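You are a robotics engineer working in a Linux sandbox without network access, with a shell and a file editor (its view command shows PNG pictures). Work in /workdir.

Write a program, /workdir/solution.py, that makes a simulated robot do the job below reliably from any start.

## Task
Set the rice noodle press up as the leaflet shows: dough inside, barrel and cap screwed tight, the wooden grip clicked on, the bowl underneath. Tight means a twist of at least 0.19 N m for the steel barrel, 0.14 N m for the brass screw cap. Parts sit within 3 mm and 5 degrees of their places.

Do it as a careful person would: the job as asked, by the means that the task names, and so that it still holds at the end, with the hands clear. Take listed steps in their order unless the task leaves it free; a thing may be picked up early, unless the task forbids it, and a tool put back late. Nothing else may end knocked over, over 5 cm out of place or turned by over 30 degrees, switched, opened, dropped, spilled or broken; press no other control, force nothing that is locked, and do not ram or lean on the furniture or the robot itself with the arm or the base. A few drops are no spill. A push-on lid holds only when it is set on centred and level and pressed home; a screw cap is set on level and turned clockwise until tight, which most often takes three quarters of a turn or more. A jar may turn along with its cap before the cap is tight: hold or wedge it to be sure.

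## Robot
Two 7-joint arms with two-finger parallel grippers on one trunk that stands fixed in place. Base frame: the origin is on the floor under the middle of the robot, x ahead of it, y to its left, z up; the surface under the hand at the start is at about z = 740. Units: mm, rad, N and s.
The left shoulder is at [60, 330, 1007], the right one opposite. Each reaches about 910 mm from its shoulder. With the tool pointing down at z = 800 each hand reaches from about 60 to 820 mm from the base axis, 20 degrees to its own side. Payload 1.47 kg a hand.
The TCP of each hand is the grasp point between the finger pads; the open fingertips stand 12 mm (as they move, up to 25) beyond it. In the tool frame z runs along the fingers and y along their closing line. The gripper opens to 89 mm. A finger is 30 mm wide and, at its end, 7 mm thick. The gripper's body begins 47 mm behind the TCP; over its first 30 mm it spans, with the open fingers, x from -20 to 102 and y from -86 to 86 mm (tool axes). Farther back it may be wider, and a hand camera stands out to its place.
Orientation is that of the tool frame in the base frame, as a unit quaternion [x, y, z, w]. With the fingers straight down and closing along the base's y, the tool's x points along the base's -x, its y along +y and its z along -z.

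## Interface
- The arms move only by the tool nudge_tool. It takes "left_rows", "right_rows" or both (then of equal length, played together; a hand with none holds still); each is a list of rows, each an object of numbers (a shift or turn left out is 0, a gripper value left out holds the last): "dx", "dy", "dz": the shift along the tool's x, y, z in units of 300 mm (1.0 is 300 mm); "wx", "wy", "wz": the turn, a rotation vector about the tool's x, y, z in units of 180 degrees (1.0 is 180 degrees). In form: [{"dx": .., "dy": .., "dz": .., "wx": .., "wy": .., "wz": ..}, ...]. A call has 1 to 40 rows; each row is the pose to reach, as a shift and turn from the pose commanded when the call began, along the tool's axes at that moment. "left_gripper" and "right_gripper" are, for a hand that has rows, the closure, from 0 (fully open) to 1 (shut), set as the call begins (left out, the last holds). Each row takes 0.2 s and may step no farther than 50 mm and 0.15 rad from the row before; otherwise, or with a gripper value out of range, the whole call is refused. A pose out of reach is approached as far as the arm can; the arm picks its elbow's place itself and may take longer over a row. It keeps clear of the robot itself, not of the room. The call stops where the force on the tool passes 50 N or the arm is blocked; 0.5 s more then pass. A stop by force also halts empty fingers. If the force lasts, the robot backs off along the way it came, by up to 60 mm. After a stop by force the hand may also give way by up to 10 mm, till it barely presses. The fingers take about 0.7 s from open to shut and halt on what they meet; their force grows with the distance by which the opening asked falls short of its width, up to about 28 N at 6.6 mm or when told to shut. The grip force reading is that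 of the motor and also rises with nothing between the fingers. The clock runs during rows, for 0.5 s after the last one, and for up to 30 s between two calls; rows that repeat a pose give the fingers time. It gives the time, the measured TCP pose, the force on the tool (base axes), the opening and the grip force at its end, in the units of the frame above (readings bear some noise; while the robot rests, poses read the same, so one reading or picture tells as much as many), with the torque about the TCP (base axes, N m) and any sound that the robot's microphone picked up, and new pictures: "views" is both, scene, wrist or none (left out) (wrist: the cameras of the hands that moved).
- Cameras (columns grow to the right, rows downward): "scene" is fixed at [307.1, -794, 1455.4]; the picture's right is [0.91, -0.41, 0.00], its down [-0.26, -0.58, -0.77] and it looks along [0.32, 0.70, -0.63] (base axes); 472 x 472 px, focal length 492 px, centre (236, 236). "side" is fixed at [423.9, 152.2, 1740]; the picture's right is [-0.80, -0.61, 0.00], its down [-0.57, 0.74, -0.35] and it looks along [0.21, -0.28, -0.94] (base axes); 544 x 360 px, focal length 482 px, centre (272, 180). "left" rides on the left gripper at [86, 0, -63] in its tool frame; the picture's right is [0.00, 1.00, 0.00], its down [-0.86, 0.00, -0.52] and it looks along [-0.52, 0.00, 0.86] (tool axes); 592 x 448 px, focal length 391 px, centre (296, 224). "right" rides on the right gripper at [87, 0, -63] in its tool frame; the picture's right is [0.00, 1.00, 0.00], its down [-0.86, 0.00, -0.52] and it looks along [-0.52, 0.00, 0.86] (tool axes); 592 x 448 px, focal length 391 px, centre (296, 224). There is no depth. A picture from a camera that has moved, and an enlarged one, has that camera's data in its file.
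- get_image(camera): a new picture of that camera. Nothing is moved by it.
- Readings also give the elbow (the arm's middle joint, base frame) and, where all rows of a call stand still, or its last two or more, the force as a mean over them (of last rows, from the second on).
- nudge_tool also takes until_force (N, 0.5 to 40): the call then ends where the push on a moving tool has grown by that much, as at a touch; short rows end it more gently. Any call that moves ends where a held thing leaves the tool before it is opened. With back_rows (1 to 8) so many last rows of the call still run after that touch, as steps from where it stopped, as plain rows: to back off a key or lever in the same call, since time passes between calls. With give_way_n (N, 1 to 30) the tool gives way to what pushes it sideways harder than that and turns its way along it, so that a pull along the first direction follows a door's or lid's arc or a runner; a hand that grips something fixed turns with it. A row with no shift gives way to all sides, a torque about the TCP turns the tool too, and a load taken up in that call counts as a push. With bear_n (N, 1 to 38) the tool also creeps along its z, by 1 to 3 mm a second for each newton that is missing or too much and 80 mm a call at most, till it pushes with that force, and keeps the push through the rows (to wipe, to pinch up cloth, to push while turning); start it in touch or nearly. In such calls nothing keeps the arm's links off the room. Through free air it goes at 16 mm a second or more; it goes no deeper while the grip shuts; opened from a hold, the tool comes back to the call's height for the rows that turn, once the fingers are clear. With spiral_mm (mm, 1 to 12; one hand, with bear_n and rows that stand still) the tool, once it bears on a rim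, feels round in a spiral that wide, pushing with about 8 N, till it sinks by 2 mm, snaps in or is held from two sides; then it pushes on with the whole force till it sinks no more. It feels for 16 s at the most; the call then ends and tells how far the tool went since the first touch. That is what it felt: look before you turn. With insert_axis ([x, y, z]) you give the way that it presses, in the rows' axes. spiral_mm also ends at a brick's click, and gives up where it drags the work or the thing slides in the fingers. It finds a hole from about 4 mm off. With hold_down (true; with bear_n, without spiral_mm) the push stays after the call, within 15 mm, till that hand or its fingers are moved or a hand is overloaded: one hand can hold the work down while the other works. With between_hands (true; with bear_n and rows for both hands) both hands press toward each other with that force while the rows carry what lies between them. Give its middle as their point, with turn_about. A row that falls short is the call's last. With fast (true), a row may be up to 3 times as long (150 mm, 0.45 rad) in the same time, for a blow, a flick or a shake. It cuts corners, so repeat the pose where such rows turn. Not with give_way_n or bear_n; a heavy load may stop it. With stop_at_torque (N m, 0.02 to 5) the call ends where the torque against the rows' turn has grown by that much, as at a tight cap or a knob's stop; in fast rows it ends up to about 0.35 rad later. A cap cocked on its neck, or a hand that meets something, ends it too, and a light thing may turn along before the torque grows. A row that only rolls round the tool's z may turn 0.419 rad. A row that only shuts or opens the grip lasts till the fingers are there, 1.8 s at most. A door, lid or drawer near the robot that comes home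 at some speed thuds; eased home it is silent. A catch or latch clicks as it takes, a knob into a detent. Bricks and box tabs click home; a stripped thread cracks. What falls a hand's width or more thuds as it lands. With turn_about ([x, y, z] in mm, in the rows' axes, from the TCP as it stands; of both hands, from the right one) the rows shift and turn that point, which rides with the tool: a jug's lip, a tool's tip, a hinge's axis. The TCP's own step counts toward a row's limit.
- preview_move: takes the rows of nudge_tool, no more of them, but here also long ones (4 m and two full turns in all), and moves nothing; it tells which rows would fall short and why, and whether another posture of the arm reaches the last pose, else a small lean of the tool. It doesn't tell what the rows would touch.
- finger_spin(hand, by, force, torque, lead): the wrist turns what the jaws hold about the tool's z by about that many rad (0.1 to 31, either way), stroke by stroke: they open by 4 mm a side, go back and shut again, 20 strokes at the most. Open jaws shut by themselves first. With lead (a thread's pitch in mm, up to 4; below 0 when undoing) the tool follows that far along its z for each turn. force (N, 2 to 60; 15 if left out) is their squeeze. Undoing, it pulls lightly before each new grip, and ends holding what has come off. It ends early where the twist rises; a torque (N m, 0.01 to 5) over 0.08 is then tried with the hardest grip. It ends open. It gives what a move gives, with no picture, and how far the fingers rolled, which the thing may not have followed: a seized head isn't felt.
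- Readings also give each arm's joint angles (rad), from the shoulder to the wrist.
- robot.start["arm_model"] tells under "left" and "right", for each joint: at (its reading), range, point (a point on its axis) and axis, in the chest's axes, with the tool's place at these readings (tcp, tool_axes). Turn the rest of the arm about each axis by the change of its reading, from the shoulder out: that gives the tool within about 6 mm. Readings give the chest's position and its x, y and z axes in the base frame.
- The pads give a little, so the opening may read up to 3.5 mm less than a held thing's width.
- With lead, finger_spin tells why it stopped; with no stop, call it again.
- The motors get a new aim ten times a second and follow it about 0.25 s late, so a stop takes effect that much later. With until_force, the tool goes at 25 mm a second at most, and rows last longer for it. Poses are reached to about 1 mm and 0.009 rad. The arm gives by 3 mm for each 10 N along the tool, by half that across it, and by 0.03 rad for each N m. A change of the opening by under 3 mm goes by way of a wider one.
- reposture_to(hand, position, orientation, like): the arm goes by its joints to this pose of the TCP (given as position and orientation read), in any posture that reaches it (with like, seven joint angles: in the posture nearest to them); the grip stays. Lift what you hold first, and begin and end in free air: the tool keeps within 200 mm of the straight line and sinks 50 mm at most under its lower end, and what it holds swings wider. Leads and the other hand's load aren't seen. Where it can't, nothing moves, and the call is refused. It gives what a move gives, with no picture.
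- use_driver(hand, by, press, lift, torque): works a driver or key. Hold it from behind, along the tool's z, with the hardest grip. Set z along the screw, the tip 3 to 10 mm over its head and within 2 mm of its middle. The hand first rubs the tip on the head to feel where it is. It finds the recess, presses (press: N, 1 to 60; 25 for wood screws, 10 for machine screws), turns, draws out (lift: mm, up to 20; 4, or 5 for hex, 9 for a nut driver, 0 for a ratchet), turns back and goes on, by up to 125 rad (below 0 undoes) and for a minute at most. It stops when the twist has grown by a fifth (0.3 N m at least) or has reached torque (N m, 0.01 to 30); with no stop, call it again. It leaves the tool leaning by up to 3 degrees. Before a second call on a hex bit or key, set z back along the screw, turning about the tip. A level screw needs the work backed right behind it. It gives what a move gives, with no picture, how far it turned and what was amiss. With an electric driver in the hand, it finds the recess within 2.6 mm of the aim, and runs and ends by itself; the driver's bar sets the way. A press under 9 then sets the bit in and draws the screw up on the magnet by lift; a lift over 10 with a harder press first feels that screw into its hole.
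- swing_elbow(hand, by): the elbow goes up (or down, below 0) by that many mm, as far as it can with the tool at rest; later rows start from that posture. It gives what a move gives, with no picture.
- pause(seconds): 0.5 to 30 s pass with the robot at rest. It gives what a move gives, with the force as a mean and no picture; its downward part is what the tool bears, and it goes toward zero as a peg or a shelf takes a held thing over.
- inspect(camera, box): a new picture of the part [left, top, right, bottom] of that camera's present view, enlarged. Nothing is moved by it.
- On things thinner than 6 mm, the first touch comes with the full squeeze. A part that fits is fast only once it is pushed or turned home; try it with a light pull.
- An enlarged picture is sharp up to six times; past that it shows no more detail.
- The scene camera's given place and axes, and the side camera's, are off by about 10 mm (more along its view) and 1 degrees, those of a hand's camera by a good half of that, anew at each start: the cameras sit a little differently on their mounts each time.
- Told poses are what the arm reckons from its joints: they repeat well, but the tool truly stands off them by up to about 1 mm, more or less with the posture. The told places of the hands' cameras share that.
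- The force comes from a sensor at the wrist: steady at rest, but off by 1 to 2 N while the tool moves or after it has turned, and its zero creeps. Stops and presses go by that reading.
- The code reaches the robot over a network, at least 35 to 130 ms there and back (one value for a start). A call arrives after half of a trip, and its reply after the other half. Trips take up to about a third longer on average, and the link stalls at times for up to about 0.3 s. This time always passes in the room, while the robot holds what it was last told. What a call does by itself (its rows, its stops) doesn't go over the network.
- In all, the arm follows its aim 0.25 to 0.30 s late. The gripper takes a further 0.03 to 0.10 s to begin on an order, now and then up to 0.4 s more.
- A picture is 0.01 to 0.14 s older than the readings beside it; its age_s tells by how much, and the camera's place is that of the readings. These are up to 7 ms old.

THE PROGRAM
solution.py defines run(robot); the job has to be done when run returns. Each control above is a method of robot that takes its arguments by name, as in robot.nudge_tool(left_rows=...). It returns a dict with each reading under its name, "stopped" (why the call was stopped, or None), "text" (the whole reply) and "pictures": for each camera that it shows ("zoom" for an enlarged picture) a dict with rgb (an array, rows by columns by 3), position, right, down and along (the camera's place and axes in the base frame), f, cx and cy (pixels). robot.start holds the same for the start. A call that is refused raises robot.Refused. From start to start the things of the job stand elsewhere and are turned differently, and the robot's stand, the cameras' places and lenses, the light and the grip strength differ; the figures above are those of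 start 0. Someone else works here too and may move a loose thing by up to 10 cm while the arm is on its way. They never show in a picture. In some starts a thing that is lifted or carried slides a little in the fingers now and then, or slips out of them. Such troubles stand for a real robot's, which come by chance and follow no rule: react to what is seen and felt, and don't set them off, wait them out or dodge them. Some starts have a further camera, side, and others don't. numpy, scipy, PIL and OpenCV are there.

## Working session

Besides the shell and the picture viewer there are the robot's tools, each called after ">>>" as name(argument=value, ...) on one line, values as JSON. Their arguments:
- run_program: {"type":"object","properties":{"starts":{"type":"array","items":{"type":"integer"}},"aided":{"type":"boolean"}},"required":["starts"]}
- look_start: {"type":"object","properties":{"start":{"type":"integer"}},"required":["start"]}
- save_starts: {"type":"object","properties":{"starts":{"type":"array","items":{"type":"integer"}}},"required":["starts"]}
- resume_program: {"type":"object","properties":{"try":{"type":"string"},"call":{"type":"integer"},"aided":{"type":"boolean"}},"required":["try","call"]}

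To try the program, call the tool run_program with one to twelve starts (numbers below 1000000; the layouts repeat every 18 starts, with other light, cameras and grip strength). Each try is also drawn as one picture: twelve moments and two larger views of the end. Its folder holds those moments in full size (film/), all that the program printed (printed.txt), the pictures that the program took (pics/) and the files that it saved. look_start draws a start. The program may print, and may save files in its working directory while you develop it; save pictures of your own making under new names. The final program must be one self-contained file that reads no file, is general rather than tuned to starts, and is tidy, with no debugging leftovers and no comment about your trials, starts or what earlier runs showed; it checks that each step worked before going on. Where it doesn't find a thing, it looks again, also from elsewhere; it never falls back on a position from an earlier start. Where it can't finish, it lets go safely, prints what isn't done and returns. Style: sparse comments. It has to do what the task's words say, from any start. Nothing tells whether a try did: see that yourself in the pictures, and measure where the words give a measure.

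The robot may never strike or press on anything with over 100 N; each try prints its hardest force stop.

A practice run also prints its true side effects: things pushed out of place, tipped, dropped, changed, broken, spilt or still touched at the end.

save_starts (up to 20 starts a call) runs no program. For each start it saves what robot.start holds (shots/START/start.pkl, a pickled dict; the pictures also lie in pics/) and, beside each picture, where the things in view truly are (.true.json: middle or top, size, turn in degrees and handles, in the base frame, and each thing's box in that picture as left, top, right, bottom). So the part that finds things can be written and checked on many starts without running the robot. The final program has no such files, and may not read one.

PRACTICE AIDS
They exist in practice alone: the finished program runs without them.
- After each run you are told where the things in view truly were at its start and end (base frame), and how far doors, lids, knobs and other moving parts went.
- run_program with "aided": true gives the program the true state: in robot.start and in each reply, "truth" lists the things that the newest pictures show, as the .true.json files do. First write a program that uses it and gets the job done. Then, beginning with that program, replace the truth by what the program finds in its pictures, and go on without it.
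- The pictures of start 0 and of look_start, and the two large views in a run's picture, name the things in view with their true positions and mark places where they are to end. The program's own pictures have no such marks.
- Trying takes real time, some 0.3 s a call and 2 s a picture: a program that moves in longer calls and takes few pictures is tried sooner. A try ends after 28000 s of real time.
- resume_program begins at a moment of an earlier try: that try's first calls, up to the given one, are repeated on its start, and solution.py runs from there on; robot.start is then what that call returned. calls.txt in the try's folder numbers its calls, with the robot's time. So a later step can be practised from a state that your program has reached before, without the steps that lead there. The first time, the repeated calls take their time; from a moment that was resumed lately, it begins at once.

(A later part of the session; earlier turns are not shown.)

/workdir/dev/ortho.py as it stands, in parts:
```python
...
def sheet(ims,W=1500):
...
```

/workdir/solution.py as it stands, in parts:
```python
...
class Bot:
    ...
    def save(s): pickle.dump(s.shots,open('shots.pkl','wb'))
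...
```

>>> resume_program(try="runs/006_start0", call=77, aided=true)

```text
start 0: the program ran to its end; ended at 219 s after 47 calls; force stops 0; side effects: np barrel is still touched; picture: runs/010_start0/film.png
truly, at the start (base frame, mm): brass noodle disc middle [627.0, 175.0, 748.0], turned 116.0 degrees; roll of rice dough middle [578.0, 65.0, 762.0], turned -31.0 degrees; press plunger middle [763.0, -221.0, 782.0], turned 112.0 degrees; blue-rimmed rice bowl middle [719.0, -451.0, 763.0], turned 0.0 degrees; steel barrel middle [540.0, -122.0, 787.0], turned 165.0 degrees; brass screw cap middle [577.0, -393.0, 750.0], turned -145.0 degrees; wooden palm grip middle [780.0, -91.0, 759.0], turned 36.0 degrees; blue dough plate middle [684.0, 141.0, 742.0], turned -64.0 degrees
truly, at the end (base frame, mm): roll of rice dough middle [578.0, 65.0, 762.0], turned -31.0 degrees; press plunger middle [521.0, -330.0, 782.0], turned 112.0 degrees; blue-rimmed rice bowl middle [719.0, -451.0, 763.0], turned 0.0 degrees; steel barrel middle [650.0, -100.0, 873.0], turned 165.0 degrees; brass screw cap middle [577.0, -393.0, 750.0], turned -145.0 degrees; wooden palm grip middle [480.0, -260.0, 759.0], turned 36.0 degrees; blue dough plate middle [684.0, 140.0, 742.0], turned -66.0 degrees; leaflet middle [964.0, -45.0, 873.0], turned -89.0 degrees
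185.2 r grip [ 649.9 -100.5  913.5] e[ 0.7 -0.2  0.2] [ 1. -4. -4.] F [2.5, -0.2, -0.6] T [0.04, -0.01, 0.0] o 50.0 28.3 
0 1.36 0.34 169.0 169.0 None | 1 1.333 0.35 167.0 167.0 None | 2 1.307 0.33 166.0 166.0 None | 3 1.283 0.32 165.0 165.0 None | 4 1.255 0.29 165.0 165.0 None | 5 1.227 0.23 165.0 165.0 None | 6 1.198 0.15 165.0 165.0 None | 7 1.175 0.11 165.0 165.0 None | 8 1.15 0.11 165.0 165.0 None | 9 1.132 0.18 165.0 165.0 None | 10 1.106 0.4 165.0 165.0 None | 11 1.089 0.56 165.0 165.0 None | 12 1.063 0.57 165.0 165.0 None | 13 1.036 0.57 165.0 165.0 None | 14 1.009 0.5 165.0 165.0 None | 15 0.988 0.47 165.0 165.0 None | 16 0.962 0.44 165.0 165.0 None | 17 0.934 0.36 165.0 165.0 None | 18 0.909 0.36 165.0 165.0 None | 19 0.883 0.31 165.0 165.0 None | 20 0.856 0.29 165.0 165.0 None | 21 0.825 0.23 165.0 165.0 None |
```

>>> resume_program(try="runs/007_start0", call=131, aided=true)

```text
start 0: the program ran to its end; ended at 351 s after 47 calls; force stops 0; side effects: np top is still touched; picture: runs/011_start0/film.png
truly, at the start (base frame, mm): brass noodle disc middle [627.0, 175.0, 748.0], turned 116.0 degrees; roll of rice dough middle [578.0, 65.0, 762.0], turned -31.0 degrees; press plunger middle [763.0, -221.0, 782.0], turned 112.0 degrees; blue-rimmed rice bowl middle [719.0, -451.0, 763.0], turned 0.0 degrees; steel barrel middle [540.0, -122.0, 787.0], turned 165.0 degrees; brass screw cap middle [577.0, -393.0, 750.0], turned -145.0 degrees; wooden palm grip middle [780.0, -91.0, 759.0], turned 36.0 degrees; blue dough plate middle [684.0, 141.0, 742.0], turned -64.0 degrees
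truly, at the end (base frame, mm): roll of rice dough middle [650.0, -101.0, 863.0], turned -38.0 degrees; press plunger middle [651.0, -99.0, 928.0], turned 112.0 degrees; blue-rimmed rice bowl middle [719.0, -451.0, 763.0], turned 0.0 degrees; steel barrel middle [650.0, -100.0, 873.0], turned 165.0 degrees; brass screw cap middle [650.0, -100.0, 919.0], turned -149.0 degrees; wooden palm grip middle [480.0, -260.0, 759.0], turned 36.0 degrees; blue dough plate middle [684.0, 140.0, 742.0], turned -66.0 degrees; leaflet middle [964.0, -45.0, 873.0], turned -89.0 degrees
316.9 r grip [ 650.1 -100.4  934.8] e[-0.1 -0.2  0.1] [ 0.  3. -3.] F [0.2, 0.5, -0.4] T [-0.09, 0.06, 0.0] o 57.6 28.3 
0 1.35 0.17 -143.0 165.0 None | 1 1.33 0.24 -144.0 165.0 None | 2 1.303 0.22 -146.0 165.0 None | 3 1.277 0.24 -147.0 165.0 None | 4 1.253 0.24 -148.0 165.0 None | 5 1.233 0.3 -149.0 165.0 None | 6 1.198 0.18 -149.0 165.0 None | 7 1.184 0.33 -149.0 165.0 None | 8 1.168 0.59 -149.0 165.0 None | 9 1.139 0.54 -149.0 165.0 None | 10 1.106 0.48 -149.0 165.0 None | 11 1.087 0.52 -149.0 165.0 None | 12 1.057 0.46 -149.0 165.0 None | 13 1.04 0.58 -149.0 165.0 None | 14 1.011 0.54 -149.0 165.0 None | 15 0.985 0.51 -149.0 165.0 None | 16 0.96 0.48 -149.0 165.0 None | 17 0.936 0.44 -149.0 165.0 None | 18 0.907 0.41 -149.0 165.0 None | 19 0.883 0.36 -149.0 165.0 None | 20 0.856 0.31 -149.0 165.0 None | 21 0.827 0.27 -149.0 165.0 None |
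```

```bash
cd /workdir; cat > /tmp/s.py <<'EOF'
import pickle,numpy as np,cv2,json,glob
for s in range(18):
    d=pickle.load(open(f'shots/{s}/start.pkl','rb'));out=[]
    for c in('side','scene'):
        p=d['pictures'][c];im=p['rgb'].astype(float);m=((im[...,1]>im[...,0]*1.15)&(im[...,1]>im[...,2]*1.05)).astype(np.uint8)
        m=cv2.morphologyEx(m,cv2.MORPH_OPEN,np.ones((3,3)))
        v,u=np.nonzero(m);R=np.array([p['right'],p['down'],p['along']]).T
        r=np.c_[(u-p['cx'])/p['f'],(v-p['cy'])/p['f'],np.ones(len(u))]@R.T
        P=p['position']+r*((800-p['position'][2])/r[:,2])[:,None];P=P[(P[:,0]>400)&(P[:,0]<780)&(abs(P[:,1])<500)]
        out.append(np.median(P,0)[:2].round() if len(P) else None)
    L=[t for f in glob.glob(f'shots/{s}/pics/*.true.json') for t in json.load(open(f))['things'] if 'leaf' in t['name']]
    print(s,*out,L[:1],d['pictures']['left']['f'],d['pictures']['right']['f'],d['pictures']['right']['rgb'].shape)
S=pickle.load(open('runs/009_start0/shots.pkl','rb'))
print([t for s in S for t in s['truth'] if 'leaf' in t['name']][:1])
EOF
python3 /tmp/s.py
```

```text
0 [658. -65.] [ 639. -174.] [] 391.3 391.3 (448, 592, 3)
1 [656.  12.] [635.  78.] [] 391.3 391.3 (448, 592, 3)
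2 [655.  -3.] [611. -30.] [] 391.3 391.3 (448, 592, 3)
3 [655. -41.] [646. -11.] [] 391.3 391.3 (448, 592, 3)
4 [647. -80.] [652. -63.] [] 391.3 391.3 (448, 592, 3)
5 [647.  12.] [631. -41.] [] 391.3 391.3 (448, 592, 3)
6 [631.  48.] [617. -28.] [] 391.3 391.3 (448, 592, 3)
7 [ 643. -100.] [651. -82.] [] 391.3 391.3 (448, 592, 3)
8 [646. 289.] [663. 341.] [] 391.3 391.3 (448, 592, 3)
9 [646. 187.] [646. 166.] [] 391.3 391.3 (448, 592, 3)
10 [652.  28.] [630.   4.] [] 391.3 391.3 (448, 592, 3)
11 [649.  90.] [643. 110.] [] 391.3 391.3 (448, 592, 3)
12 [650. -25.] [646.  -4.] [] 391.3 391.3 (448, 592, 3)
13 [653. -40.] [641.  40.] [] 391.3 391.3 (448, 592, 3)
14 [670. -27.] [660.  37.] [] 391.3 391.3 (448, 592, 3)
15 [654.   5.] [653. -27.] [] 391.3 391.3 (448, 592, 3)
16 [646. -11.] [659.  48.] [] 391.3 391.3 (448, 592, 3)
17 [659.  29.] [643.  52.] [] 391.3 391.3 (448, 592, 3)
[{'name': 'leaflet', 'centre': [964.0, -45.0, 873.0], 'size': [420.0, 193.0, 265.0], 'yaw': -89.0, 'tilt': 0, 'foot_top_z': [740.0, 1005.0]}]
```

```bash
cd /workdir; cat > dev/p1_base.py <<'EOF'
"""Assembles the rice noodle press in the leaflet's order. Units: mm, rad, N."""
import itertools
import math
from dataclasses import dataclass, field

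import cv2
import numpy as np
from scipy.ndimage import gaussian_filter1d, maximum_filter1d
from scipy.optimize import least_squares
from scipy.spatial.transform import Rotation

TABLE = 740.0
UP = np.array([0.0, 0.0, 1.0])
FLIP = np.diag([1.0, -1.0, -1.0])
OPEN = 88.7
CAMERA_AT = np.array([86.5, 0.0, -63.3])
CAMERA_ALONG = np.array([-0.517, 0.0, 0.856])
CAMERA_PITCH = 0.543

# The stand in its own frame: x across the bridge, y along it.
BRIDGE = (33.9, 82.85)
BRIDGE_TOP, BRIDGE_UNDER, COLLAR_TOP = TABLE + 85, TABLE + 75.4, TABLE + 93
OUTLET = 15.0


class Trouble(Exception):
    """A step did not work out as meant."""


def norm(v):
    return float(np.linalg.norm(v))


def unit(v):
    return v / np.maximum(np.linalg.norm(v, axis=-1, keepdims=True), 1e-9)


def turn(v):
    return Rotation.from_rotvec(v).as_matrix()


def turn_z(a):
    c, s = math.cos(a), math.sin(a)
    return np.array([[c, -s, 0], [s, c, 0], [0, 0, 1.0]])


def heading(a):
    return np.stack([np.cos(a), np.sin(a), np.zeros_like(a)], -1)


def wrap(a):
    return (a + math.pi) % (2 * math.pi) - math.pi


def angle(a, b):
    return math.atan2(norm(np.cross(a, b)), float(a @ b))


def swing(a, b):
    """Rotation vector of the shortest turn from direction a to b."""
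    return unit(np.cross(a, b)) * angle(a, b)


def attitude(yaw, tilt=0.0, roll=0.0):
    """Fingers down and tilted toward yaw; without roll the camera is on that side."""
    return turn_z(yaw) @ turn([0, -tilt, 0]) @ FLIP @ turn_z(roll)


def lattice(*axes):
    return np.stack(np.meshgrid(*axes, indexing='ij'), -1).reshape(-1, len(axes)).astype(float)


def fingertip(width):
    """How far the fingertips stand beyond the TCP; they ride on 55 mm links."""
    return math.sqrt(55 ** 2 - (width / 2 - 8.9) ** 2) - 30.0


EOF
cat > dev/p2_arm.py <<'EOF'
class Arm:
    """One arm, with an estimate of the pose that it was last told."""

    def __init__(self, robot, side):
        self.robot, self.side = robot, side
        self.sign = 1 if side == 'left' else -1
        self.shoulder = np.array([60.0, 330.0 * self.sign, 1007.0])
        self.reply = robot.start
        self.p, self.R = self.measured()
        self.mount = np.zeros(6)
        self.stand = None
        self.held = None
        self.sounds = []

    def read(self, name):
        return np.array(self.reply[f'{self.side}_{name}'], float)

    def measured(self):
        return self.read('position'), Rotation.from_quat(self.read('orientation')).as_matrix()

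    @property
    def opening(self):
        return float(self.read('opening'))

    def azimuth(self, p):
        return math.atan2(p[1] - self.shoulder[1], p[0] - self.shoulder[0])

    def wrist(self, p, R):
        z = R[:, 2]
        knee = p - 247 * z
        out = knee - self.shoulder
        return knee - 76 * unit(out - (out @ z) * z)

    def stretch(self, p, R):
        """Distance from shoulder to wrist; 649 with the arm straight."""
        return norm(self.wrist(p, R) - self.shoulder)

    def split(self, R, near):
        lean = swing(-UP, R[:, 2])
        x = turn(-lean) @ R[:, 0]
        return np.r_[lean, near + wrap(math.atan2(x[1], x[0]) - near)]

    def blend(self, p, R):
        """Attitudes on the way to R, turning the way that the last joint has room for."""
        a = self.split(self.R, self.azimuth(self.p) + self.sign * self.read('joint angles')[6])
        b = self.split(R, self.azimuth(p))

        def at(s):
            c = a + (b - a) * s
            return turn(c[:3]) @ turn_z(c[3]) @ FLIP
        return at, norm(b - a)

    def note(self, reply):
        self.reply = reply
        if reply.get('heard'):
            self.sounds.append(str(reply['heard']))
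        return reply

    def play(self, poses, width=None, **options):
        """Runs the poses as rows; returns why it stopped, or None."""
        rows = []
        for p, R in poses:
            step = np.r_[self.R.T @ (p - self.p) / 300, Rotation.from_matrix(self.R.T @ R).as_rotvec() / math.pi]
            rows.append(dict(zip(('dx', 'dy', 'dz', 'wx', 'wy', 'wz'), step.tolist())))
        options[f'{self.side}_rows'] = rows
        if width is not None:
            options[f'{self.side}_gripper'] = float(np.clip(1 - width / OPEN, 0, 1))
        stopped = self.note(self.robot.nudge_tool(**options))['stopped']
        p, R = self.measured()
        start, goal, aim = self.p, *poses[-1]
        way = goal - start
        off = Rotation.from_matrix(R @ aim.T).as_rotvec()
        if 'bear_n' in options or 'give_way_n' in options or norm(off) > 0.04:
            self.p, self.R = p, R
        elif stopped and 'until_force' in options:
            self.p, self.R = start + way * ((p - start) @ way) / max(way @ way, 1e-6), aim
        elif stopped:
            self.p, self.R = p, aim
        else:
            trust = min(1.0, norm(way) / 120)
            self.p, self.R = goal + (p - goal) * trust, turn(off * 0.4 * trust) @ aim
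        return stopped

    def follow(self, poses, width=None, **options):
        while poses:
            count = 1
            while (count < min(40, len(poses)) and norm(poses[count][0] - self.p) < 560
                   and np.trace(self.R.T @ poses[count][1]) > -0.7):
                count += 1
            stopped = self.play(poses[:count], width, **options)
            if stopped:
                return stopped
            goal, poses = poses[count - 1], poses[count:]
            if poses and norm(goal[0] - self.p) > 8:
                return 'fell short'
        return None

    def line(self, p, R=None, step=30.0, width=None, rest=0, **options):
        R = self.R if R is None else R
        w = Rotation.from_matrix(self.R.T @ R).as_rotvec()
        n = max(1, math.ceil(norm(p - self.p) / step), math.ceil(norm(w) / 0.1))
        poses = [(self.p + (p - self.p) * k / n, self.R @ turn(w * k / n)) for k in range(1, n + 1)]
        return self.follow(poses + poses[-1:] * rest, width, **options)

    def settle(self, p, R=None):
        """Goes to a nearby pose and trims away what the readings show to be left."""
        self.line(p, R, step=12, rest=1)
        for _ in range(2):
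            miss = p - self.measured()[0]
            if norm(miss) < 0.6:
                break
            self.line(self.p + miss * 0.8, rest=1)
        self.p = (self.p + p) / 2

    def feel(self, shift, force=4.0, step=2.0):
        """Moves until a touch; returns whether there was one."""
        return bool(self.line(self.p + shift, step=step, until_force=force))

    def grip(self, width):
        self.play([(self.p, self.R)], width)
        return self.opening

    def look(self, point=None, radius=None):
        """A picture of the hand's camera, enlarged round the point if one is given."""
        if point is None:
            return View(self.robot.get_image(camera=self.side)['pictures'][self.side], self)
        whole = self.robot.start['pictures'][self.side]
        p, R = self.measured()
        axes = np.column_stack([[0, 1, 0], np.cross(CAMERA_ALONG, [0, 1, 0]), CAMERA_ALONG])
        d = turn(self.mount[3:]).T @ (axes.T @ (R.T @ (point - p) - CAMERA_AT) - self.mount[:3])
        size = np.array(whole['rgb'].shape[1::-1], float)
        half = size / 2 * np.clip(2 * radius * whole['f'] / max(d[2], 1) / size[1], 0.2, 1)
        middle = np.clip(size / 2 + whole['f'] * d[:2] / max(d[2], 1), half, size - half)
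        box = np.r_[middle - half, middle + half].round().astype(int).tolist()
        return View(self.robot.inspect(camera=self.side, box=box)['pictures']['zoom'], self)

    def aim(self, point, distance, R):
        """The TCP's place from which the camera looks at the point."""
        return point - R @ (CAMERA_AT + distance * CAMERA_ALONG)


EOF
cat > /tmp/e.py <<'EOF'
import pickle
SH=[]
class View:
    def __init__(s,pic,arm):
        s.pic=pic;SH.append(dict(pic=pic,side=arm.side,tag=TAG[0],pose=arm.measured(),opening=arm.opening,q=arm.read('joint angles')))
TAG=['']
def go(a,p,R,width=None):
    at,ang=a.blend(p,R);n=max(1,math.ceil(norm(p-a.p)/40),math.ceil(ang/.13))
    P=[(a.p+(p-a.p)*k/n,at(k/n)) for k in range(1,n+1)]
    st=a.follow(P+P[-1:],width);m=a.measured()
    if st or norm(m[0]-p)>2: print('short',a.side,p.round(),(m[0]-p).round(1),st,a.read('joint angles'))
def run(robot):
    arms=[Arm(robot,s) for s in('left','right')]
    park=lambda a:go(a,np.array([380,440.*a.sign,1080]),attitude(0,.2))
    for a in arms: park(a)
    TAG[0]='survey';G=[]
    for a in arms:
        for y in(340,110):
            R=attitude(0,CAMERA_PITCH);go(a,a.aim(np.array([660,y*a.sign,TABLE]),480,R),R);p=a.look().pic
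            im=p['rgb'].astype(float);m=((im[...,1]>im[...,0]*1.15)&(im[...,1]>im[...,2]*1.05)).astype(np.uint8)
            v,u=np.nonzero(cv2.morphologyEx(m,cv2.MORPH_OPEN,np.ones((3,3))));Rc=np.array([p['right'],p['down'],p['along']]).T
            r=np.c_[(u-p['cx'])/p['f'],(v-p['cy'])/p['f'],np.ones(len(u))]@Rc.T
            P=p['position']+r*((820-p['position'][2])/r[:,2])[:,None];G.append(P[P[:,0]<780])
        park(a)
    C=np.r_[np.median(np.concatenate(G),0)[:2],COLLAR_TOP];print('C',C)
    TAG[0]='calib'
    for a in arms:
        for roll in(-1.7,-.6,.6,1.7):
            for lean in np.arange(0,1.01,.1):
                R=attitude(a.azimuth(C),lean,roll);p=a.aim(C,220,R)
                if a.stretch(p,R)<615: break
            go(a,p,R);a.look();print(a.side,round(lean,1),a.read('joint angles'))
        park(a)
    T={}
    for c in('scene','side'):
        T.update({t['name'].split()[-1]:t for t in robot.get_image(camera=c)['truth']})
    pickle.dump(dict(shots=SH,truth=T),open('shots.pkl','wb'))
EOF
cat dev/p1_base.py dev/p2_arm.py /tmp/e.py > solution.py
```

```text
(no output)
```

>>> run_program(starts=[0,1,2,3,4,5,6,7,8], aided=true)

```text
start 0: the program ran to its end; ended at 65 s after 36 calls; force stops 0; side effects: none; picture: runs/012_start0/film.png
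truly, at the start (base frame, mm): brass noodle disc middle [627.0, 175.0, 748.0], turned 116.0 degrees; roll of rice dough middle [578.0, 65.0, 762.0], turned -31.0 degrees; press plunger middle [763.0, -221.0, 782.0], turned 112.0 degrees; blue-rimmed rice bowl middle [719.0, -451.0, 763.0], turned 0.0 degrees; steel barrel middle [540.0, -122.0, 787.0], turned 165.0 degrees; brass screw cap middle [577.0, -393.0, 750.0], turned -145.0 degrees; wooden palm grip middle [780.0, -91.0, 759.0], turned 36.0 degrees; blue dough plate middle [684.0, 141.0, 742.0], turned -64.0 degrees
truly, at the end (base frame, mm): brass noodle disc middle [627.0, 175.0, 748.0], turned 116.0 degrees; roll of rice dough middle [578.0, 65.0, 762.0], turned -31.0 degrees; press plunger middle [763.0, -221.0, 782.0], turned 112.0 degrees; blue-rimmed rice bowl middle [719.0, -451.0, 763.0], turned 0.0 degrees; steel barrel middle [540.0, -122.0, 787.0], turned 165.0 degrees; brass screw cap middle [577.0, -393.0, 750.0], turned -145.0 degrees; wooden palm grip middle [780.0, -91.0, 759.0], turned 36.0 degrees
C [651.4799494  -98.41865927 833.        ]
left 0.2 [ 0.485  0.703  0.161  1.138 -0.106  1.112  1.709]
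left 0.3 [ 0.382  0.677  0.337  1.239 -0.253  0.96   0.707]
left 0.3 [ 0.309  0.719  0.531  1.223 -0.417  0.993 -0.377]
left 0.2 [ 0.272  0.801  0.686  1.119 -0.536  1.18  -1.421]
right 0.0 [ 0.73   0.63  -0.473  1.25   0.284  1.326 -1.806]
right 0.0 [ 0.74   0.791 -0.635  1.04   0.442  1.431 -0.775]
right 0.0 [ 0.775  0.848 -0.82   1.03   0.585  1.471  0.325]
right 0.0 [ 0.939  0.82  -1.031  1.225  0.682  1.447  1.316]

start 1: the program ran to its end; ended at 63 s after 34 calls; force stops 0; side effects: none; picture: runs/012_start1/film.png
truly, at the start (base frame, mm): brass noodle disc middle [602.0, 242.0, 748.0], turned -72.0 degrees; roll of rice dough middle [730.0, 234.0, 767.0], turned 62.0 degrees; press plunger middle [554.0, -176.0, 782.0], turned 103.0 degrees; blue-rimmed rice bowl middle [579.0, -435.0, 763.0], turned -19.0 degrees; steel barrel middle [714.0, 20.0, 787.0], turned -141.0 degrees; brass screw cap middle [635.0, -170.0, 750.0], turned -151.0 degrees; wooden palm grip middle [758.0, -81.0, 759.0], turned 15.0 degrees
truly, at the end (base frame, mm): brass noodle disc middle [602.0, 242.0, 748.0], turned -72.0 degrees; roll of rice dough middle [730.0, 234.0, 767.0], turned 62.0 degrees; press plunger middle [554.0, -176.0, 782.0], turned 103.0 degrees; blue-rimmed rice bowl middle [579.0, -435.0, 763.0], turned -19.0 degrees; steel barrel middle [714.0, 20.0, 787.0], turned -141.0 degrees; brass screw cap middle [635.0, -170.0, 750.0], turned -151.0 degrees; wooden palm grip middle [758.0, -81.0, 759.0], turned 15.0 degrees
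C [647.25804351  -9.50199034 833.        ]
left 0.1 [ 0.316  0.623  0.246  1.244 -0.148  1.194  1.731]
left 0.2 [ 0.209  0.613  0.417  1.316 -0.271  1.066  0.721]
left 0.2 [ 0.115  0.66   0.641  1.314 -0.447  1.094 -0.34 ]
left 0.1 [ 0.084  0.757  0.792  1.204 -0.55   1.286 -1.395]
right 0.1 [ 0.649  0.579 -0.155  1.299  0.091  1.171 -1.71 ]
right 0.1 [ 0.705  0.712 -0.304  1.101  0.208  1.253 -0.67 ]
right 0.1 [ 0.773  0.749 -0.513  1.093  0.368  1.281  0.408]
right 0.1 [ 0.939  0.689 -0.735  1.285  0.483  1.236  1.412]

start 2: the program ran to its end; ended at 63 s after 34 calls; force stops 0; side effects: none; picture: runs/012_start2/film.png
truly, at the start (base frame, mm): brass noodle disc middle [461.0, 244.0, 748.0], turned 25.0 degrees; roll of rice dough middle [642.0, 142.0, 758.0], turned -178.0 degrees; press plunger middle [524.0, -118.0, 782.0], turned -159.0 degrees; blue-rimmed rice bowl middle [624.0, -447.0, 763.0], turned -151.0 degrees; steel barrel middle [691.0, 334.0, 787.0], turned 164.0 degrees; brass screw cap middle [596.0, -263.0, 750.0], turned -106.0 degrees; wooden palm grip middle [917.0, -286.0, 759.0], turned -123.0 degrees; blue dough plate middle [638.0, 228.0, 742.0], turned -99.0 degrees
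truly, at the end (base frame, mm): brass noodle disc middle [461.0, 244.0, 748.0], turned 25.0 degrees; roll of rice dough middle [642.0, 142.0, 758.0], turned -178.0 degrees; press plunger middle [524.0, -118.0, 782.0], turned -159.0 degrees; blue-rimmed rice bowl middle [624.0, -447.0, 763.0], turned -151.0 degrees; steel barrel middle [691.0, 334.0, 787.0], turned 164.0 degrees; brass screw cap middle [596.0, -263.0, 750.0], turned -106.0 degrees; wooden palm grip middle [917.0, -286.0, 759.0], turned -123.0 degrees
C [649.5431555   -2.05949954 833.        ]
left 0.1 [ 0.279  0.63   0.288  1.237 -0.18   1.199  1.751]
left 0.2 [ 0.141  0.613  0.496  1.337 -0.321  1.061  0.747]
left 0.2 [ 0.079  0.658  0.674  1.333 -0.468  1.093 -0.325]
left 0.1 [ 0.03   0.77   0.86   1.223 -0.599  1.292 -1.363]
right 0.1 [ 0.85   0.648 -0.459  1.246  0.295  1.213 -1.808]
right 0.1 [ 0.867  0.801 -0.621  1.038  0.452  1.319 -0.775]
right 0.1 [ 0.899  0.857 -0.801  1.023  0.607  1.365  0.323]
right 0.1 [ 1.058  0.826 -1.     1.227  0.712  1.333  1.314]

start 3: the program ran to its end; ended at 62 s after 35 calls; force stops 0; side effects: none; picture: runs/012_start3/film.png
truly, at the start (base frame, mm): brass noodle disc middle [624.0, 123.0, 748.0], turned 127.0 degrees; roll of rice dough middle [774.0, 199.0, 765.0], turned 97.0 degrees; press plunger middle [579.0, -39.0, 782.0], turned -41.0 degrees; blue-rimmed rice bowl middle [711.0, -368.0, 763.0], turned 12.0 degrees; steel barrel middle [755.0, 60.0, 787.0], turned 100.0 degrees; brass screw cap middle [624.0, -233.0, 750.0], turned -109.0 degrees; wooden palm grip middle [480.0, -19.0, 759.0], turned 47.0 degrees
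truly, at the end (base frame, mm): brass noodle disc middle [624.0, 123.0, 748.0], turned 127.0 degrees; roll of rice dough middle [774.0, 199.0, 765.0], turned 97.0 degrees; press plunger middle [579.0, -39.0, 782.0], turned -41.0 degrees; blue-rimmed rice bowl middle [711.0, -368.0, 763.0], turned 12.0 degrees; steel barrel middle [755.0, 60.0, 787.0], turned 100.0 degrees; brass screw cap middle [624.0, -233.0, 750.0], turned -109.0 degrees; wooden palm grip middle [480.0, -19.0, 759.0], turned 47.0 degrees
C [655.22869439 -60.60201645 833.        ]
left 0.2 [ 0.461  0.616  0.115  1.276 -0.068  1.052  1.7  ]
left 0.2 [ 0.391  0.747  0.286  1.07  -0.211  1.15   0.668]
left 0.2 [ 0.339  0.777  0.469  1.059 -0.363  1.178 -0.422]
left 0.2 [ 0.199  0.707  0.654  1.26  -0.482  1.119 -1.417]
right 0.0 [ 0.503  0.667 -0.054  1.129  0.031  1.346 -1.676]
right 0.1 [ 0.627  0.635 -0.271  1.216  0.169  1.21  -0.665]
right 0.1 [ 0.723  0.67  -0.499  1.216  0.33   1.229  0.414]
right 0.0 [ 0.756  0.754 -0.644  1.112  0.433  1.4    1.45 ]

start 4: the program ran to its end; ended at 66 s after 36 calls; force stops 0; side effects: none; picture: runs/012_start4/film.png
truly, at the start (base frame, mm): brass noodle disc middle [754.0, 9.0, 748.0], turned 159.0 degrees; roll of rice dough middle [736.0, -77.0, 762.0], turned 82.0 degrees; press plunger middle [704.0, -304.0, 782.0], turned 88.0 degrees; blue-rimmed rice bowl middle [774.0, -421.0, 763.0], turned 125.0 degrees; steel barrel middle [661.0, 216.0, 787.0], turned 179.0 degrees; brass screw cap middle [547.0, -321.0, 750.0], turned -87.0 degrees; wooden palm grip middle [766.0, -228.0, 759.0], turned -96.0 degrees
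truly, at the end (base frame, mm): brass noodle disc middle [754.0, 9.0, 748.0], turned 159.0 degrees; roll of rice dough middle [736.0, -77.0, 762.0], turned 82.0 degrees; press plunger middle [704.0, -304.0, 782.0], turned 88.0 degrees; blue-rimmed rice bowl middle [774.0, -421.0, 763.0], turned 125.0 degrees; steel barrel middle [661.0, 216.0, 787.0], turned 179.0 degrees; brass screw cap middle [547.0, -321.0, 750.0], turned -87.0 degrees; wooden palm grip middle [766.0, -228.0, 759.0], turned -96.0 degrees
C [652.624626   -97.26587577 833.        ]
left 0.2 [ 0.393  0.717  0.311  1.141 -0.223  1.11   1.768]
left 0.3 [ 0.265  0.717  0.524  1.223 -0.4    0.993  0.771]
left 0.3 [ 0.216  0.763  0.691  1.218 -0.562  1.028 -0.305]
left 0.2 [ 0.185  0.857  0.86   1.121 -0.688  1.218 -1.356]
right 0.0 [ 0.726  0.641 -0.473  1.236  0.281  1.33  -1.806]
right 0.1 [ 0.855  0.641 -0.668  1.323  0.41   1.213 -0.792]
right 0.1 [ 0.92   0.705 -0.864  1.323  0.56   1.248  0.283]
right 0.0 [ 0.929  0.819 -1.014  1.218  0.67   1.442  1.325]

start 5: the program ran to its end; ended at 64 s after 34 calls; force stops 0; side effects: none; picture: runs/012_start5/film.png
truly, at the start (base frame, mm): brass noodle disc middle [582.0, 225.0, 748.0], turned 52.0 degrees; roll of rice dough middle [751.0, 111.0, 762.0], turned -161.0 degrees; press plunger middle [711.0, 19.0, 782.0], turned 146.0 degrees; blue-rimmed rice bowl middle [506.0, -373.0, 763.0], turned -175.0 degrees; steel barrel middle [696.0, 339.0, 787.0], turned 20.0 degrees; brass screw cap middle [539.0, -90.0, 750.0], turned 177.0 degrees; wooden palm grip middle [689.0, -192.0, 759.0], turned 129.0 degrees; blue dough plate middle [730.0, 210.0, 742.0], turned -90.0 degrees
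truly, at the end (base frame, mm): brass noodle disc middle [582.0, 225.0, 748.0], turned 52.0 degrees; roll of rice dough middle [751.0, 111.0, 762.0], turned -161.0 degrees; press plunger middle [711.0, 19.0, 782.0], turned 146.0 degrees; blue-rimmed rice bowl middle [506.0, -373.0, 763.0], turned -175.0 degrees; steel barrel middle [696.0, 339.0, 787.0], turned 20.0 degrees; brass screw cap middle [539.0, -90.0, 750.0], turned 177.0 degrees; wooden palm grip middle [689.0, -192.0, 759.0], turned 129.0 degrees
C [6.59752855e+02 1.81835885e-01 8.33000000e+02]
left 0.1 [ 0.628  0.66  -0.264  1.187  0.182  1.213  1.567]
left 0.2 [ 0.527  0.604 -0.072  1.281  0.051  1.059  0.55 ]
left 0.2 [ 0.457  0.6    0.101  1.286 -0.077  1.058 -0.534]
left 0.1 [ 0.356  0.661  0.295  1.19  -0.202  1.215 -1.559]
right 0.1 [ 0.361  0.663  0.29   1.182 -0.199  1.223 -1.56 ]
right 0.2 [ 0.45   0.602  0.112  1.286 -0.079  1.058 -0.536]
right 0.2 [ 0.539  0.607 -0.089  1.272  0.066  1.066  0.543]
right 0.1 [ 0.63   0.661 -0.267  1.183  0.185  1.22   1.569]

start 6: the program ran to its end; ended at 63 s after 35 calls; force stops 0; side effects: none; picture: runs/012_start6/film.png
truly, at the start (base frame, mm): brass noodle disc middle [808.0, 72.0, 748.0], turned -68.0 degrees; roll of rice dough middle [639.0, 233.0, 762.0], turned 4.0 degrees; press plunger middle [503.0, -162.0, 782.0], turned -19.0 degrees; blue-rimmed rice bowl middle [752.0, -369.0, 763.0], turned 59.0 degrees; steel barrel middle [494.0, -52.0, 787.0], turned -77.0 degrees; brass screw cap middle [716.0, -224.0, 750.0], turned -110.0 degrees; wooden palm grip middle [724.0, -122.0, 759.0], turned -86.0 degrees
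truly, at the end (base frame, mm): brass noodle disc middle [808.0, 72.0, 748.0], turned -68.0 degrees; roll of rice dough middle [639.0, 233.0, 762.0], turned 4.0 degrees; press plunger middle [503.0, -162.0, 782.0], turned -19.0 degrees; blue-rimmed rice bowl middle [752.0, -369.0, 763.0], turned 59.0 degrees; steel barrel middle [494.0, -52.0, 787.0], turned -77.0 degrees; brass screw cap middle [716.0, -224.0, 750.0], turned -110.0 degrees; wooden palm grip middle [724.0, -122.0, 759.0], turned -86.0 degrees
C [653.38320138  63.87625352 833.        ]
left 0.0 [ 0.353  0.656  0.044  1.15  -0.028  1.335  1.672]
short left [669.  74. 960.] [1.  0.5 2.2] None [ 0.248  0.616  0.223  1.237 -0.136  1.203  0.646]
left 0.1 [ 0.248  0.616  0.223  1.237 -0.136  1.203  0.646]
left 0.1 [ 0.171  0.641  0.419  1.236 -0.271  1.216 -0.442]
left 0.0 [ 0.117  0.728  0.583  1.127 -0.382  1.391 -1.471]
right 0.2 [ 0.864  0.641 -0.353  1.276  0.237  1.066 -1.782]
right 0.2 [ 0.904  0.787 -0.525  1.066  0.403  1.175 -0.752]
right 0.2 [ 0.948  0.843 -0.717  1.045  0.571  1.223  0.335]
right 0.2 [ 1.101  0.799 -0.906  1.251  0.691  1.18   1.326]

start 7: the program ran to its end; ended at 62 s after 36 calls; force stops 0; side effects: none; picture: runs/012_start7/film.png
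truly, at the start (base frame, mm): brass noodle disc middle [590.0, 112.0, 748.0], turned -27.0 degrees; roll of rice dough middle [441.0, -102.0, 762.0], turned -100.0 degrees; press plunger middle [553.0, -68.0, 782.0], turned 55.0 degrees; blue-rimmed rice bowl middle [707.0, -466.0, 763.0], turned 153.0 degrees; steel barrel middle [541.0, 210.0, 787.0], turned 149.0 degrees; brass screw cap middle [688.0, -281.0, 750.0], turned -114.0 degrees; wooden palm grip middle [763.0, -85.0, 759.0], turned 159.0 degrees
truly, at the end (base frame, mm): brass noodle disc middle [590.0, 112.0, 748.0], turned -27.0 degrees; roll of rice dough middle [441.0, -102.0, 762.0], turned -100.0 degrees; press plunger middle [553.0, -68.0, 782.0], turned 55.0 degrees; blue-rimmed rice bowl middle [707.0, -466.0, 763.0], turned 153.0 degrees; steel barrel middle [541.0, 210.0, 787.0], turned 149.0 degrees; brass screw cap middle [688.0, -281.0, 750.0], turned -114.0 degrees; wooden palm grip middle [763.0, -85.0, 759.0], turned 159.0 degrees
C [ 649.78366977 -100.57422453  833.        ]
left 0.2 [ 0.52   0.703  0.113  1.134 -0.077  1.11   1.696]
left 0.3 [ 0.408  0.672  0.298  1.237 -0.215  0.958  0.681]
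left 0.3 [ 0.34   0.71   0.489  1.218 -0.387  0.997 -0.387]
left 0.2 [ 0.288  0.785  0.654  1.131 -0.506  1.168 -1.429]
right 0.0 [ 0.515  0.578 -0.143  1.278  0.08   1.292 -1.7  ]
right 0.0 [ 0.562  0.721 -0.291  1.063  0.194  1.386 -0.67 ]
right 0.0 [ 0.639  0.752 -0.517  1.063  0.353  1.407  0.415]
right 0.0 [ 0.778  0.679 -0.7    1.255  0.431  1.354  1.431]

start 8: the program ran to its end; ended at 63 s after 36 calls; force stops 0; side effects: none; picture: runs/012_start8/film.png
truly, at the start (base frame, mm): brass noodle disc middle [749.0, 332.0, 748.0], turned -84.0 degrees; roll of rice dough middle [449.0, 480.0, 762.0], turned -111.0 degrees; press plunger middle [807.0, 58.0, 782.0], turned 71.0 degrees; blue-rimmed rice bowl middle [573.0, -87.0, 763.0], turned -176.0 degrees; steel barrel middle [585.0, 311.0, 787.0], turned -159.0 degrees; brass screw cap middle [598.0, 96.0, 750.0], turned 76.0 degrees; wooden palm grip middle [769.0, 178.0, 759.0], turned 171.0 degrees
truly, at the end (base frame, mm): brass noodle disc middle [749.0, 332.0, 748.0], turned -84.0 degrees; roll of rice dough middle [449.0, 480.0, 762.0], turned -111.0 degrees; press plunger middle [807.0, 58.0, 782.0], turned 71.0 degrees; blue-rimmed rice bowl middle [573.0, -87.0, 763.0], turned -176.0 degrees; steel barrel middle [585.0, 311.0, 787.0], turned -159.0 degrees; brass screw cap middle [598.0, 96.0, 750.0], turned 76.0 degrees; wooden palm grip middle [769.0, 178.0, 759.0], turned 171.0 degrees
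C [649.62510651 278.97477581 833.        ]
left 0.0 [-0.236  0.431  0.349  1.524 -0.154  1.213  1.752]
left 0.0 [-0.288  0.56   0.487  1.365 -0.262  1.281  0.717]
left 0.0 [-0.38   0.609  0.702  1.365 -0.394  1.306 -0.354]
left 0.0 [-0.56   0.592  0.935  1.501 -0.489  1.295 -1.361]
right 0.5 [ 0.665  0.855  0.302  1.073 -0.34   0.754 -1.497]
right 0.6 [ 0.756  0.813  0.105  1.157 -0.14   0.578 -0.503]
right 0.6 [ 0.845  0.815 -0.099  1.152  0.134  0.583  0.508]
right 0.5 [ 0.939  0.852 -0.298  1.08   0.337  0.744  1.504]
```

```bash
cd /workdir; sed -i "s/;print(a.side,round(lean,1),a.read('joint angles'))//; s/;print('C',C)//" /tmp/e.py; cp /tmp/e.py dev/e_survey.py; cat dev/p1_base.py dev/p2_arm.py /tmp/e.py > solution.py; cat > /tmp/o.py <<'EOF'
import pickle,numpy as np,sys
from PIL import Image
sys.path.insert(0,'dev');from ortho import sheet
ims=[]
for s,ks in((2,(1,2,3)),(3,(0,1,3)),(8,(0,4,8))):
    S=pickle.load(open(f'runs/012_start{s}/shots.pkl','rb'))['shots']
    ims+=[Image.fromarray(S[k]['pic']['rgb']).resize((494,374)) for k in ks]
sheet(ims).save('view/a.png')
EOF
python3 /tmp/o.py
```

```text
(no output)
```

>>> run_program(starts=[9,10,11,12,13,14,15,16,17], aided=true)

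```text
start 9: the program ran to its end; ended at 63 s after 36 calls; force stops 0; side effects: none; picture: runs/013_start9/film.png
truly, at the start (base frame, mm): brass noodle disc middle [726.0, 187.0, 748.0], turned 50.0 degrees; roll of rice dough middle [640.0, 479.0, 762.0], turned 22.0 degrees; press plunger middle [510.0, -72.0, 782.0], turned -3.0 degrees; blue-rimmed rice bowl middle [748.0, -130.0, 763.0], turned -105.0 degrees; steel barrel middle [568.0, 198.0, 787.0], turned -118.0 degrees; brass screw cap middle [503.0, 66.0, 750.0], turned 106.0 degrees; wooden palm grip middle [752.0, 280.0, 759.0], turned 52.0 degrees; blue dough plate middle [730.0, 410.0, 742.0], turned -90.0 degrees
truly, at the end (base frame, mm): brass noodle disc middle [726.0, 187.0, 748.0], turned 50.0 degrees; roll of rice dough middle [640.0, 479.0, 762.0], turned 22.0 degrees; press plunger middle [510.0, -72.0, 782.0], turned -3.0 degrees; blue-rimmed rice bowl middle [748.0, -130.0, 763.0], turned -105.0 degrees; steel barrel middle [568.0, 198.0, 787.0], turned -118.0 degrees; brass screw cap middle [503.0, 66.0, 750.0], turned 106.0 degrees; wooden palm grip middle [752.0, 280.0, 759.0], turned 52.0 degrees

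start 10: the program ran to its end; ended at 64 s after 35 calls; force stops 0; side effects: none; picture: runs/013_start10/film.png
truly, at the start (base frame, mm): brass noodle disc middle [790.0, 177.0, 748.0], turned 77.0 degrees; roll of rice dough middle [704.0, 54.0, 762.0], turned -3.0 degrees; press plunger middle [546.0, -103.0, 782.0], turned 17.0 degrees; blue-rimmed rice bowl middle [535.0, -346.0, 763.0], turned 160.0 degrees; steel barrel middle [555.0, 184.0, 787.0], turned -159.0 degrees; brass screw cap middle [741.0, -89.0, 750.0], turned -91.0 degrees; wooden palm grip middle [670.0, -272.0, 759.0], turned -51.0 degrees; blue dough plate middle [730.0, 260.0, 742.0], turned -90.0 degrees
truly, at the end (base frame, mm): brass noodle disc middle [790.0, 177.0, 748.0], turned 77.0 degrees; roll of rice dough middle [704.0, 54.0, 762.0], turned -3.0 degrees; press plunger middle [546.0, -103.0, 782.0], turned 17.0 degrees; blue-rimmed rice bowl middle [535.0, -346.0, 763.0], turned 160.0 degrees; steel barrel middle [555.0, 184.0, 787.0], turned -159.0 degrees; brass screw cap middle [741.0, -89.0, 750.0], turned -91.0 degrees; wooden palm grip middle [670.0, -272.0, 759.0], turned -51.0 degrees
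short left [665.  77. 960.] [ 1.4 -0.   2. ] None [ 0.129  0.625  0.398  1.255 -0.248  1.211  0.703]

start 11: the program ran to its end; ended at 64 s after 36 calls; force stops 0; side effects: none; picture: runs/013_start11/film.png
truly, at the start (base frame, mm): brass noodle disc middle [566.0, 134.0, 748.0], turned -119.0 degrees; roll of rice dough middle [577.0, 359.0, 762.0], turned 135.0 degrees; press plunger middle [683.0, -105.0, 782.0], turned -157.0 degrees; blue-rimmed rice bowl middle [639.0, -292.0, 763.0], turned -153.0 degrees; steel barrel middle [563.0, 257.0, 787.0], turned 128.0 degrees; brass screw cap middle [538.0, 44.0, 750.0], turned 93.0 degrees; wooden palm grip middle [761.0, 99.0, 759.0], turned -46.0 degrees
truly, at the end (base frame, mm): brass noodle disc middle [566.0, 134.0, 748.0], turned -119.0 degrees; roll of rice dough middle [577.0, 359.0, 762.0], turned 135.0 degrees; press plunger middle [683.0, -105.0, 782.0], turned -157.0 degrees; blue-rimmed rice bowl middle [639.0, -292.0, 763.0], turned -153.0 degrees; steel barrel middle [563.0, 257.0, 787.0], turned 128.0 degrees; brass screw cap middle [538.0, 44.0, 750.0], turned 93.0 degrees; wooden palm grip middle [761.0, 99.0, 759.0], turned -46.0 degrees

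start 12: the program ran to its end; ended at 62 s after 34 calls; force stops 0; side effects: none; picture: runs/013_start12/film.png
truly, at the start (base frame, mm): brass noodle disc middle [621.0, 256.0, 748.0], turned -165.0 degrees; roll of rice dough middle [557.0, 183.0, 762.0], turned 120.0 degrees; press plunger middle [747.0, 46.0, 782.0], turned 77.0 degrees; blue-rimmed rice bowl middle [743.0, -359.0, 763.0], turned -160.0 degrees; steel barrel middle [503.0, 329.0, 787.0], turned -76.0 degrees; brass screw cap middle [740.0, -194.0, 750.0], turned 157.0 degrees; wooden palm grip middle [487.0, -302.0, 759.0], turned -118.0 degrees
truly, at the end (base frame, mm): brass noodle disc middle [621.0, 256.0, 748.0], turned -165.0 degrees; roll of rice dough middle [557.0, 183.0, 762.0], turned 120.0 degrees; press plunger middle [747.0, 46.0, 782.0], turned 77.0 degrees; blue-rimmed rice bowl middle [743.0, -359.0, 763.0], turned -160.0 degrees; steel barrel middle [503.0, 329.0, 787.0], turned -76.0 degrees; brass screw cap middle [740.0, -194.0, 750.0], turned 157.0 degrees; wooden palm grip middle [487.0, -302.0, 759.0], turned -118.0 degrees

start 13: the program ran to its end; ended at 62 s after 34 calls; force stops 0; side effects: none; picture: runs/013_start13/film.png
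truly, at the start (base frame, mm): brass noodle disc middle [723.0, 359.0, 748.0], turned -168.0 degrees; roll of rice dough middle [793.0, 59.0, 762.0], turned 42.0 degrees; press plunger middle [616.0, 145.0, 782.0], turned 61.0 degrees; blue-rimmed rice bowl middle [676.0, -371.0, 763.0], turned 90.0 degrees; steel barrel middle [599.0, 350.0, 787.0], turned 129.0 degrees; brass screw cap middle [516.0, -13.0, 750.0], turned -87.0 degrees; wooden palm grip middle [651.0, -233.0, 759.0], turned 179.0 degrees
truly, at the end (base frame, mm): brass noodle disc middle [723.0, 359.0, 748.0], turned -168.0 degrees; roll of rice dough middle [793.0, 59.0, 762.0], turned 42.0 degrees; press plunger middle [616.0, 145.0, 782.0], turned 61.0 degrees; blue-rimmed rice bowl middle [676.0, -371.0, 763.0], turned 90.0 degrees; steel barrel middle [599.0, 350.0, 787.0], turned 129.0 degrees; brass screw cap middle [516.0, -13.0, 750.0], turned -87.0 degrees; wooden palm grip middle [651.0, -233.0, 759.0], turned 179.0 degrees

start 14: the program ran to its end; ended at 60 s after 34 calls; force stops 0; side effects: none; picture: runs/013_start14/film.png
truly, at the start (base frame, mm): brass noodle disc middle [602.0, 168.0, 748.0], turned -140.0 degrees; roll of rice dough middle [472.0, 272.0, 762.0], turned -133.0 degrees; press plunger middle [503.0, 70.0, 782.0], turned -81.0 degrees; blue-rimmed rice bowl middle [532.0, -268.0, 763.0], turned -140.0 degrees; steel barrel middle [755.0, 26.0, 787.0], turned -116.0 degrees; brass screw cap middle [514.0, -31.0, 750.0], turned -69.0 degrees; wooden palm grip middle [714.0, -195.0, 759.0], turned 151.0 degrees; blue dough plate middle [730.0, 210.0, 742.0], turned -90.0 degrees
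truly, at the end (base frame, mm): brass noodle disc middle [602.0, 168.0, 748.0], turned -140.0 degrees; roll of rice dough middle [472.0, 272.0, 762.0], turned -133.0 degrees; press plunger middle [503.0, 70.0, 782.0], turned -81.0 degrees; blue-rimmed rice bowl middle [532.0, -268.0, 763.0], turned -140.0 degrees; steel barrel middle [755.0, 26.0, 787.0], turned -116.0 degrees; brass screw cap middle [514.0, -31.0, 750.0], turned -69.0 degrees; wooden palm grip middle [714.0, -195.0, 759.0], turned 151.0 degrees
short right [626.  23. 957.] [ 0.6 -1.  -1.8] None [ 0.665  0.637 -0.164  1.215  0.098  1.196 -1.707]

start 15: the program ran to its end; ended at 61 s after 34 calls; force stops 0; side effects: none; picture: runs/013_start15/film.png
truly, at the start (base frame, mm): brass noodle disc middle [607.0, 299.0, 748.0], turned -79.0 degrees; roll of rice dough middle [603.0, 191.0, 766.0], turned 56.0 degrees; press plunger middle [763.0, -122.0, 782.0], turned -2.0 degrees; blue-rimmed rice bowl middle [662.0, -362.0, 763.0], turned 47.0 degrees; steel barrel middle [495.0, 218.0, 787.0], turned -20.0 degrees; brass screw cap middle [740.0, 17.0, 750.0], turned 87.0 degrees; wooden palm grip middle [522.0, 59.0, 759.0], turned 138.0 degrees; blue dough plate middle [656.0, 177.0, 742.0], turned -92.0 degrees
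truly, at the end (base frame, mm): brass noodle disc middle [607.0, 299.0, 748.0], turned -79.0 degrees; roll of rice dough middle [603.0, 191.0, 766.0], turned 56.0 degrees; press plunger middle [763.0, -122.0, 782.0], turned -2.0 degrees; blue-rimmed rice bowl middle [662.0, -362.0, 763.0], turned 47.0 degrees; steel barrel middle [495.0, 218.0, 787.0], turned -20.0 degrees; brass screw cap middle [740.0, 17.0, 750.0], turned 87.0 degrees; wooden palm grip middle [522.0, 59.0, 759.0], turned 138.0 degrees

start 16: the program ran to its end; ended at 61 s after 34 calls; force stops 0; side effects: none; picture: runs/013_start16/film.png
truly, at the start (base frame, mm): brass noodle disc middle [596.0, 183.0, 748.0], turned 1.0 degrees; roll of rice dough middle [495.0, 301.0, 762.0], turned 168.0 degrees; press plunger middle [746.0, 55.0, 782.0], turned -158.0 degrees; blue-rimmed rice bowl middle [783.0, -119.0, 763.0], turned 0.0 degrees; steel barrel middle [528.0, 72.0, 787.0], turned 11.0 degrees; brass screw cap middle [567.0, -265.0, 750.0], turned 88.0 degrees; wooden palm grip middle [511.0, -97.0, 759.0], turned -168.0 degrees; blue dough plate middle [730.0, 210.0, 742.0], turned -90.0 degrees
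truly, at the end (base frame, mm): brass noodle disc middle [596.0, 183.0, 748.0], turned 1.0 degrees; roll of rice dough middle [495.0, 301.0, 762.0], turned 168.0 degrees; press plunger middle [746.0, 55.0, 782.0], turned -158.0 degrees; blue-rimmed rice bowl middle [783.0, -119.0, 763.0], turned 0.0 degrees; steel barrel middle [528.0, 72.0, 787.0], turned 11.0 degrees; brass screw cap middle [567.0, -265.0, 750.0], turned 88.0 degrees; wooden palm grip middle [511.0, -97.0, 759.0], turned -168.0 degrees

start 17: the program ran to its end; ended at 61 s after 34 calls; force stops 0; side effects: none; picture: runs/013_start17/film.png
truly, at the start (base frame, mm): brass noodle disc middle [764.0, 51.0, 748.0], turned 170.0 degrees; roll of rice dough middle [619.0, 247.0, 762.0], turned 117.0 degrees; press plunger middle [439.0, -216.0, 782.0], turned 42.0 degrees; blue-rimmed rice bowl middle [732.0, -356.0, 763.0], turned -153.0 degrees; steel barrel middle [494.0, 135.0, 787.0], turned -148.0 degrees; brass screw cap middle [727.0, -186.0, 750.0], turned -157.0 degrees; wooden palm grip middle [610.0, 146.0, 759.0], turned -15.0 degrees; blue dough plate middle [730.0, 210.0, 742.0], turned -90.0 degrees
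truly, at the end (base frame, mm): brass noodle disc middle [764.0, 51.0, 748.0], turned 170.0 degrees; roll of rice dough middle [619.0, 247.0, 762.0], turned 117.0 degrees; press plunger middle [439.0, -216.0, 782.0], turned 42.0 degrees; blue-rimmed rice bowl middle [732.0, -356.0, 763.0], turned -153.0 degrees; steel barrel middle [494.0, 135.0, 787.0], turned -148.0 degrees; brass screw cap middle [727.0, -186.0, 750.0], turned -157.0 degrees; wooden palm grip middle [610.0, 146.0, 759.0], turned -15.0 degrees
```

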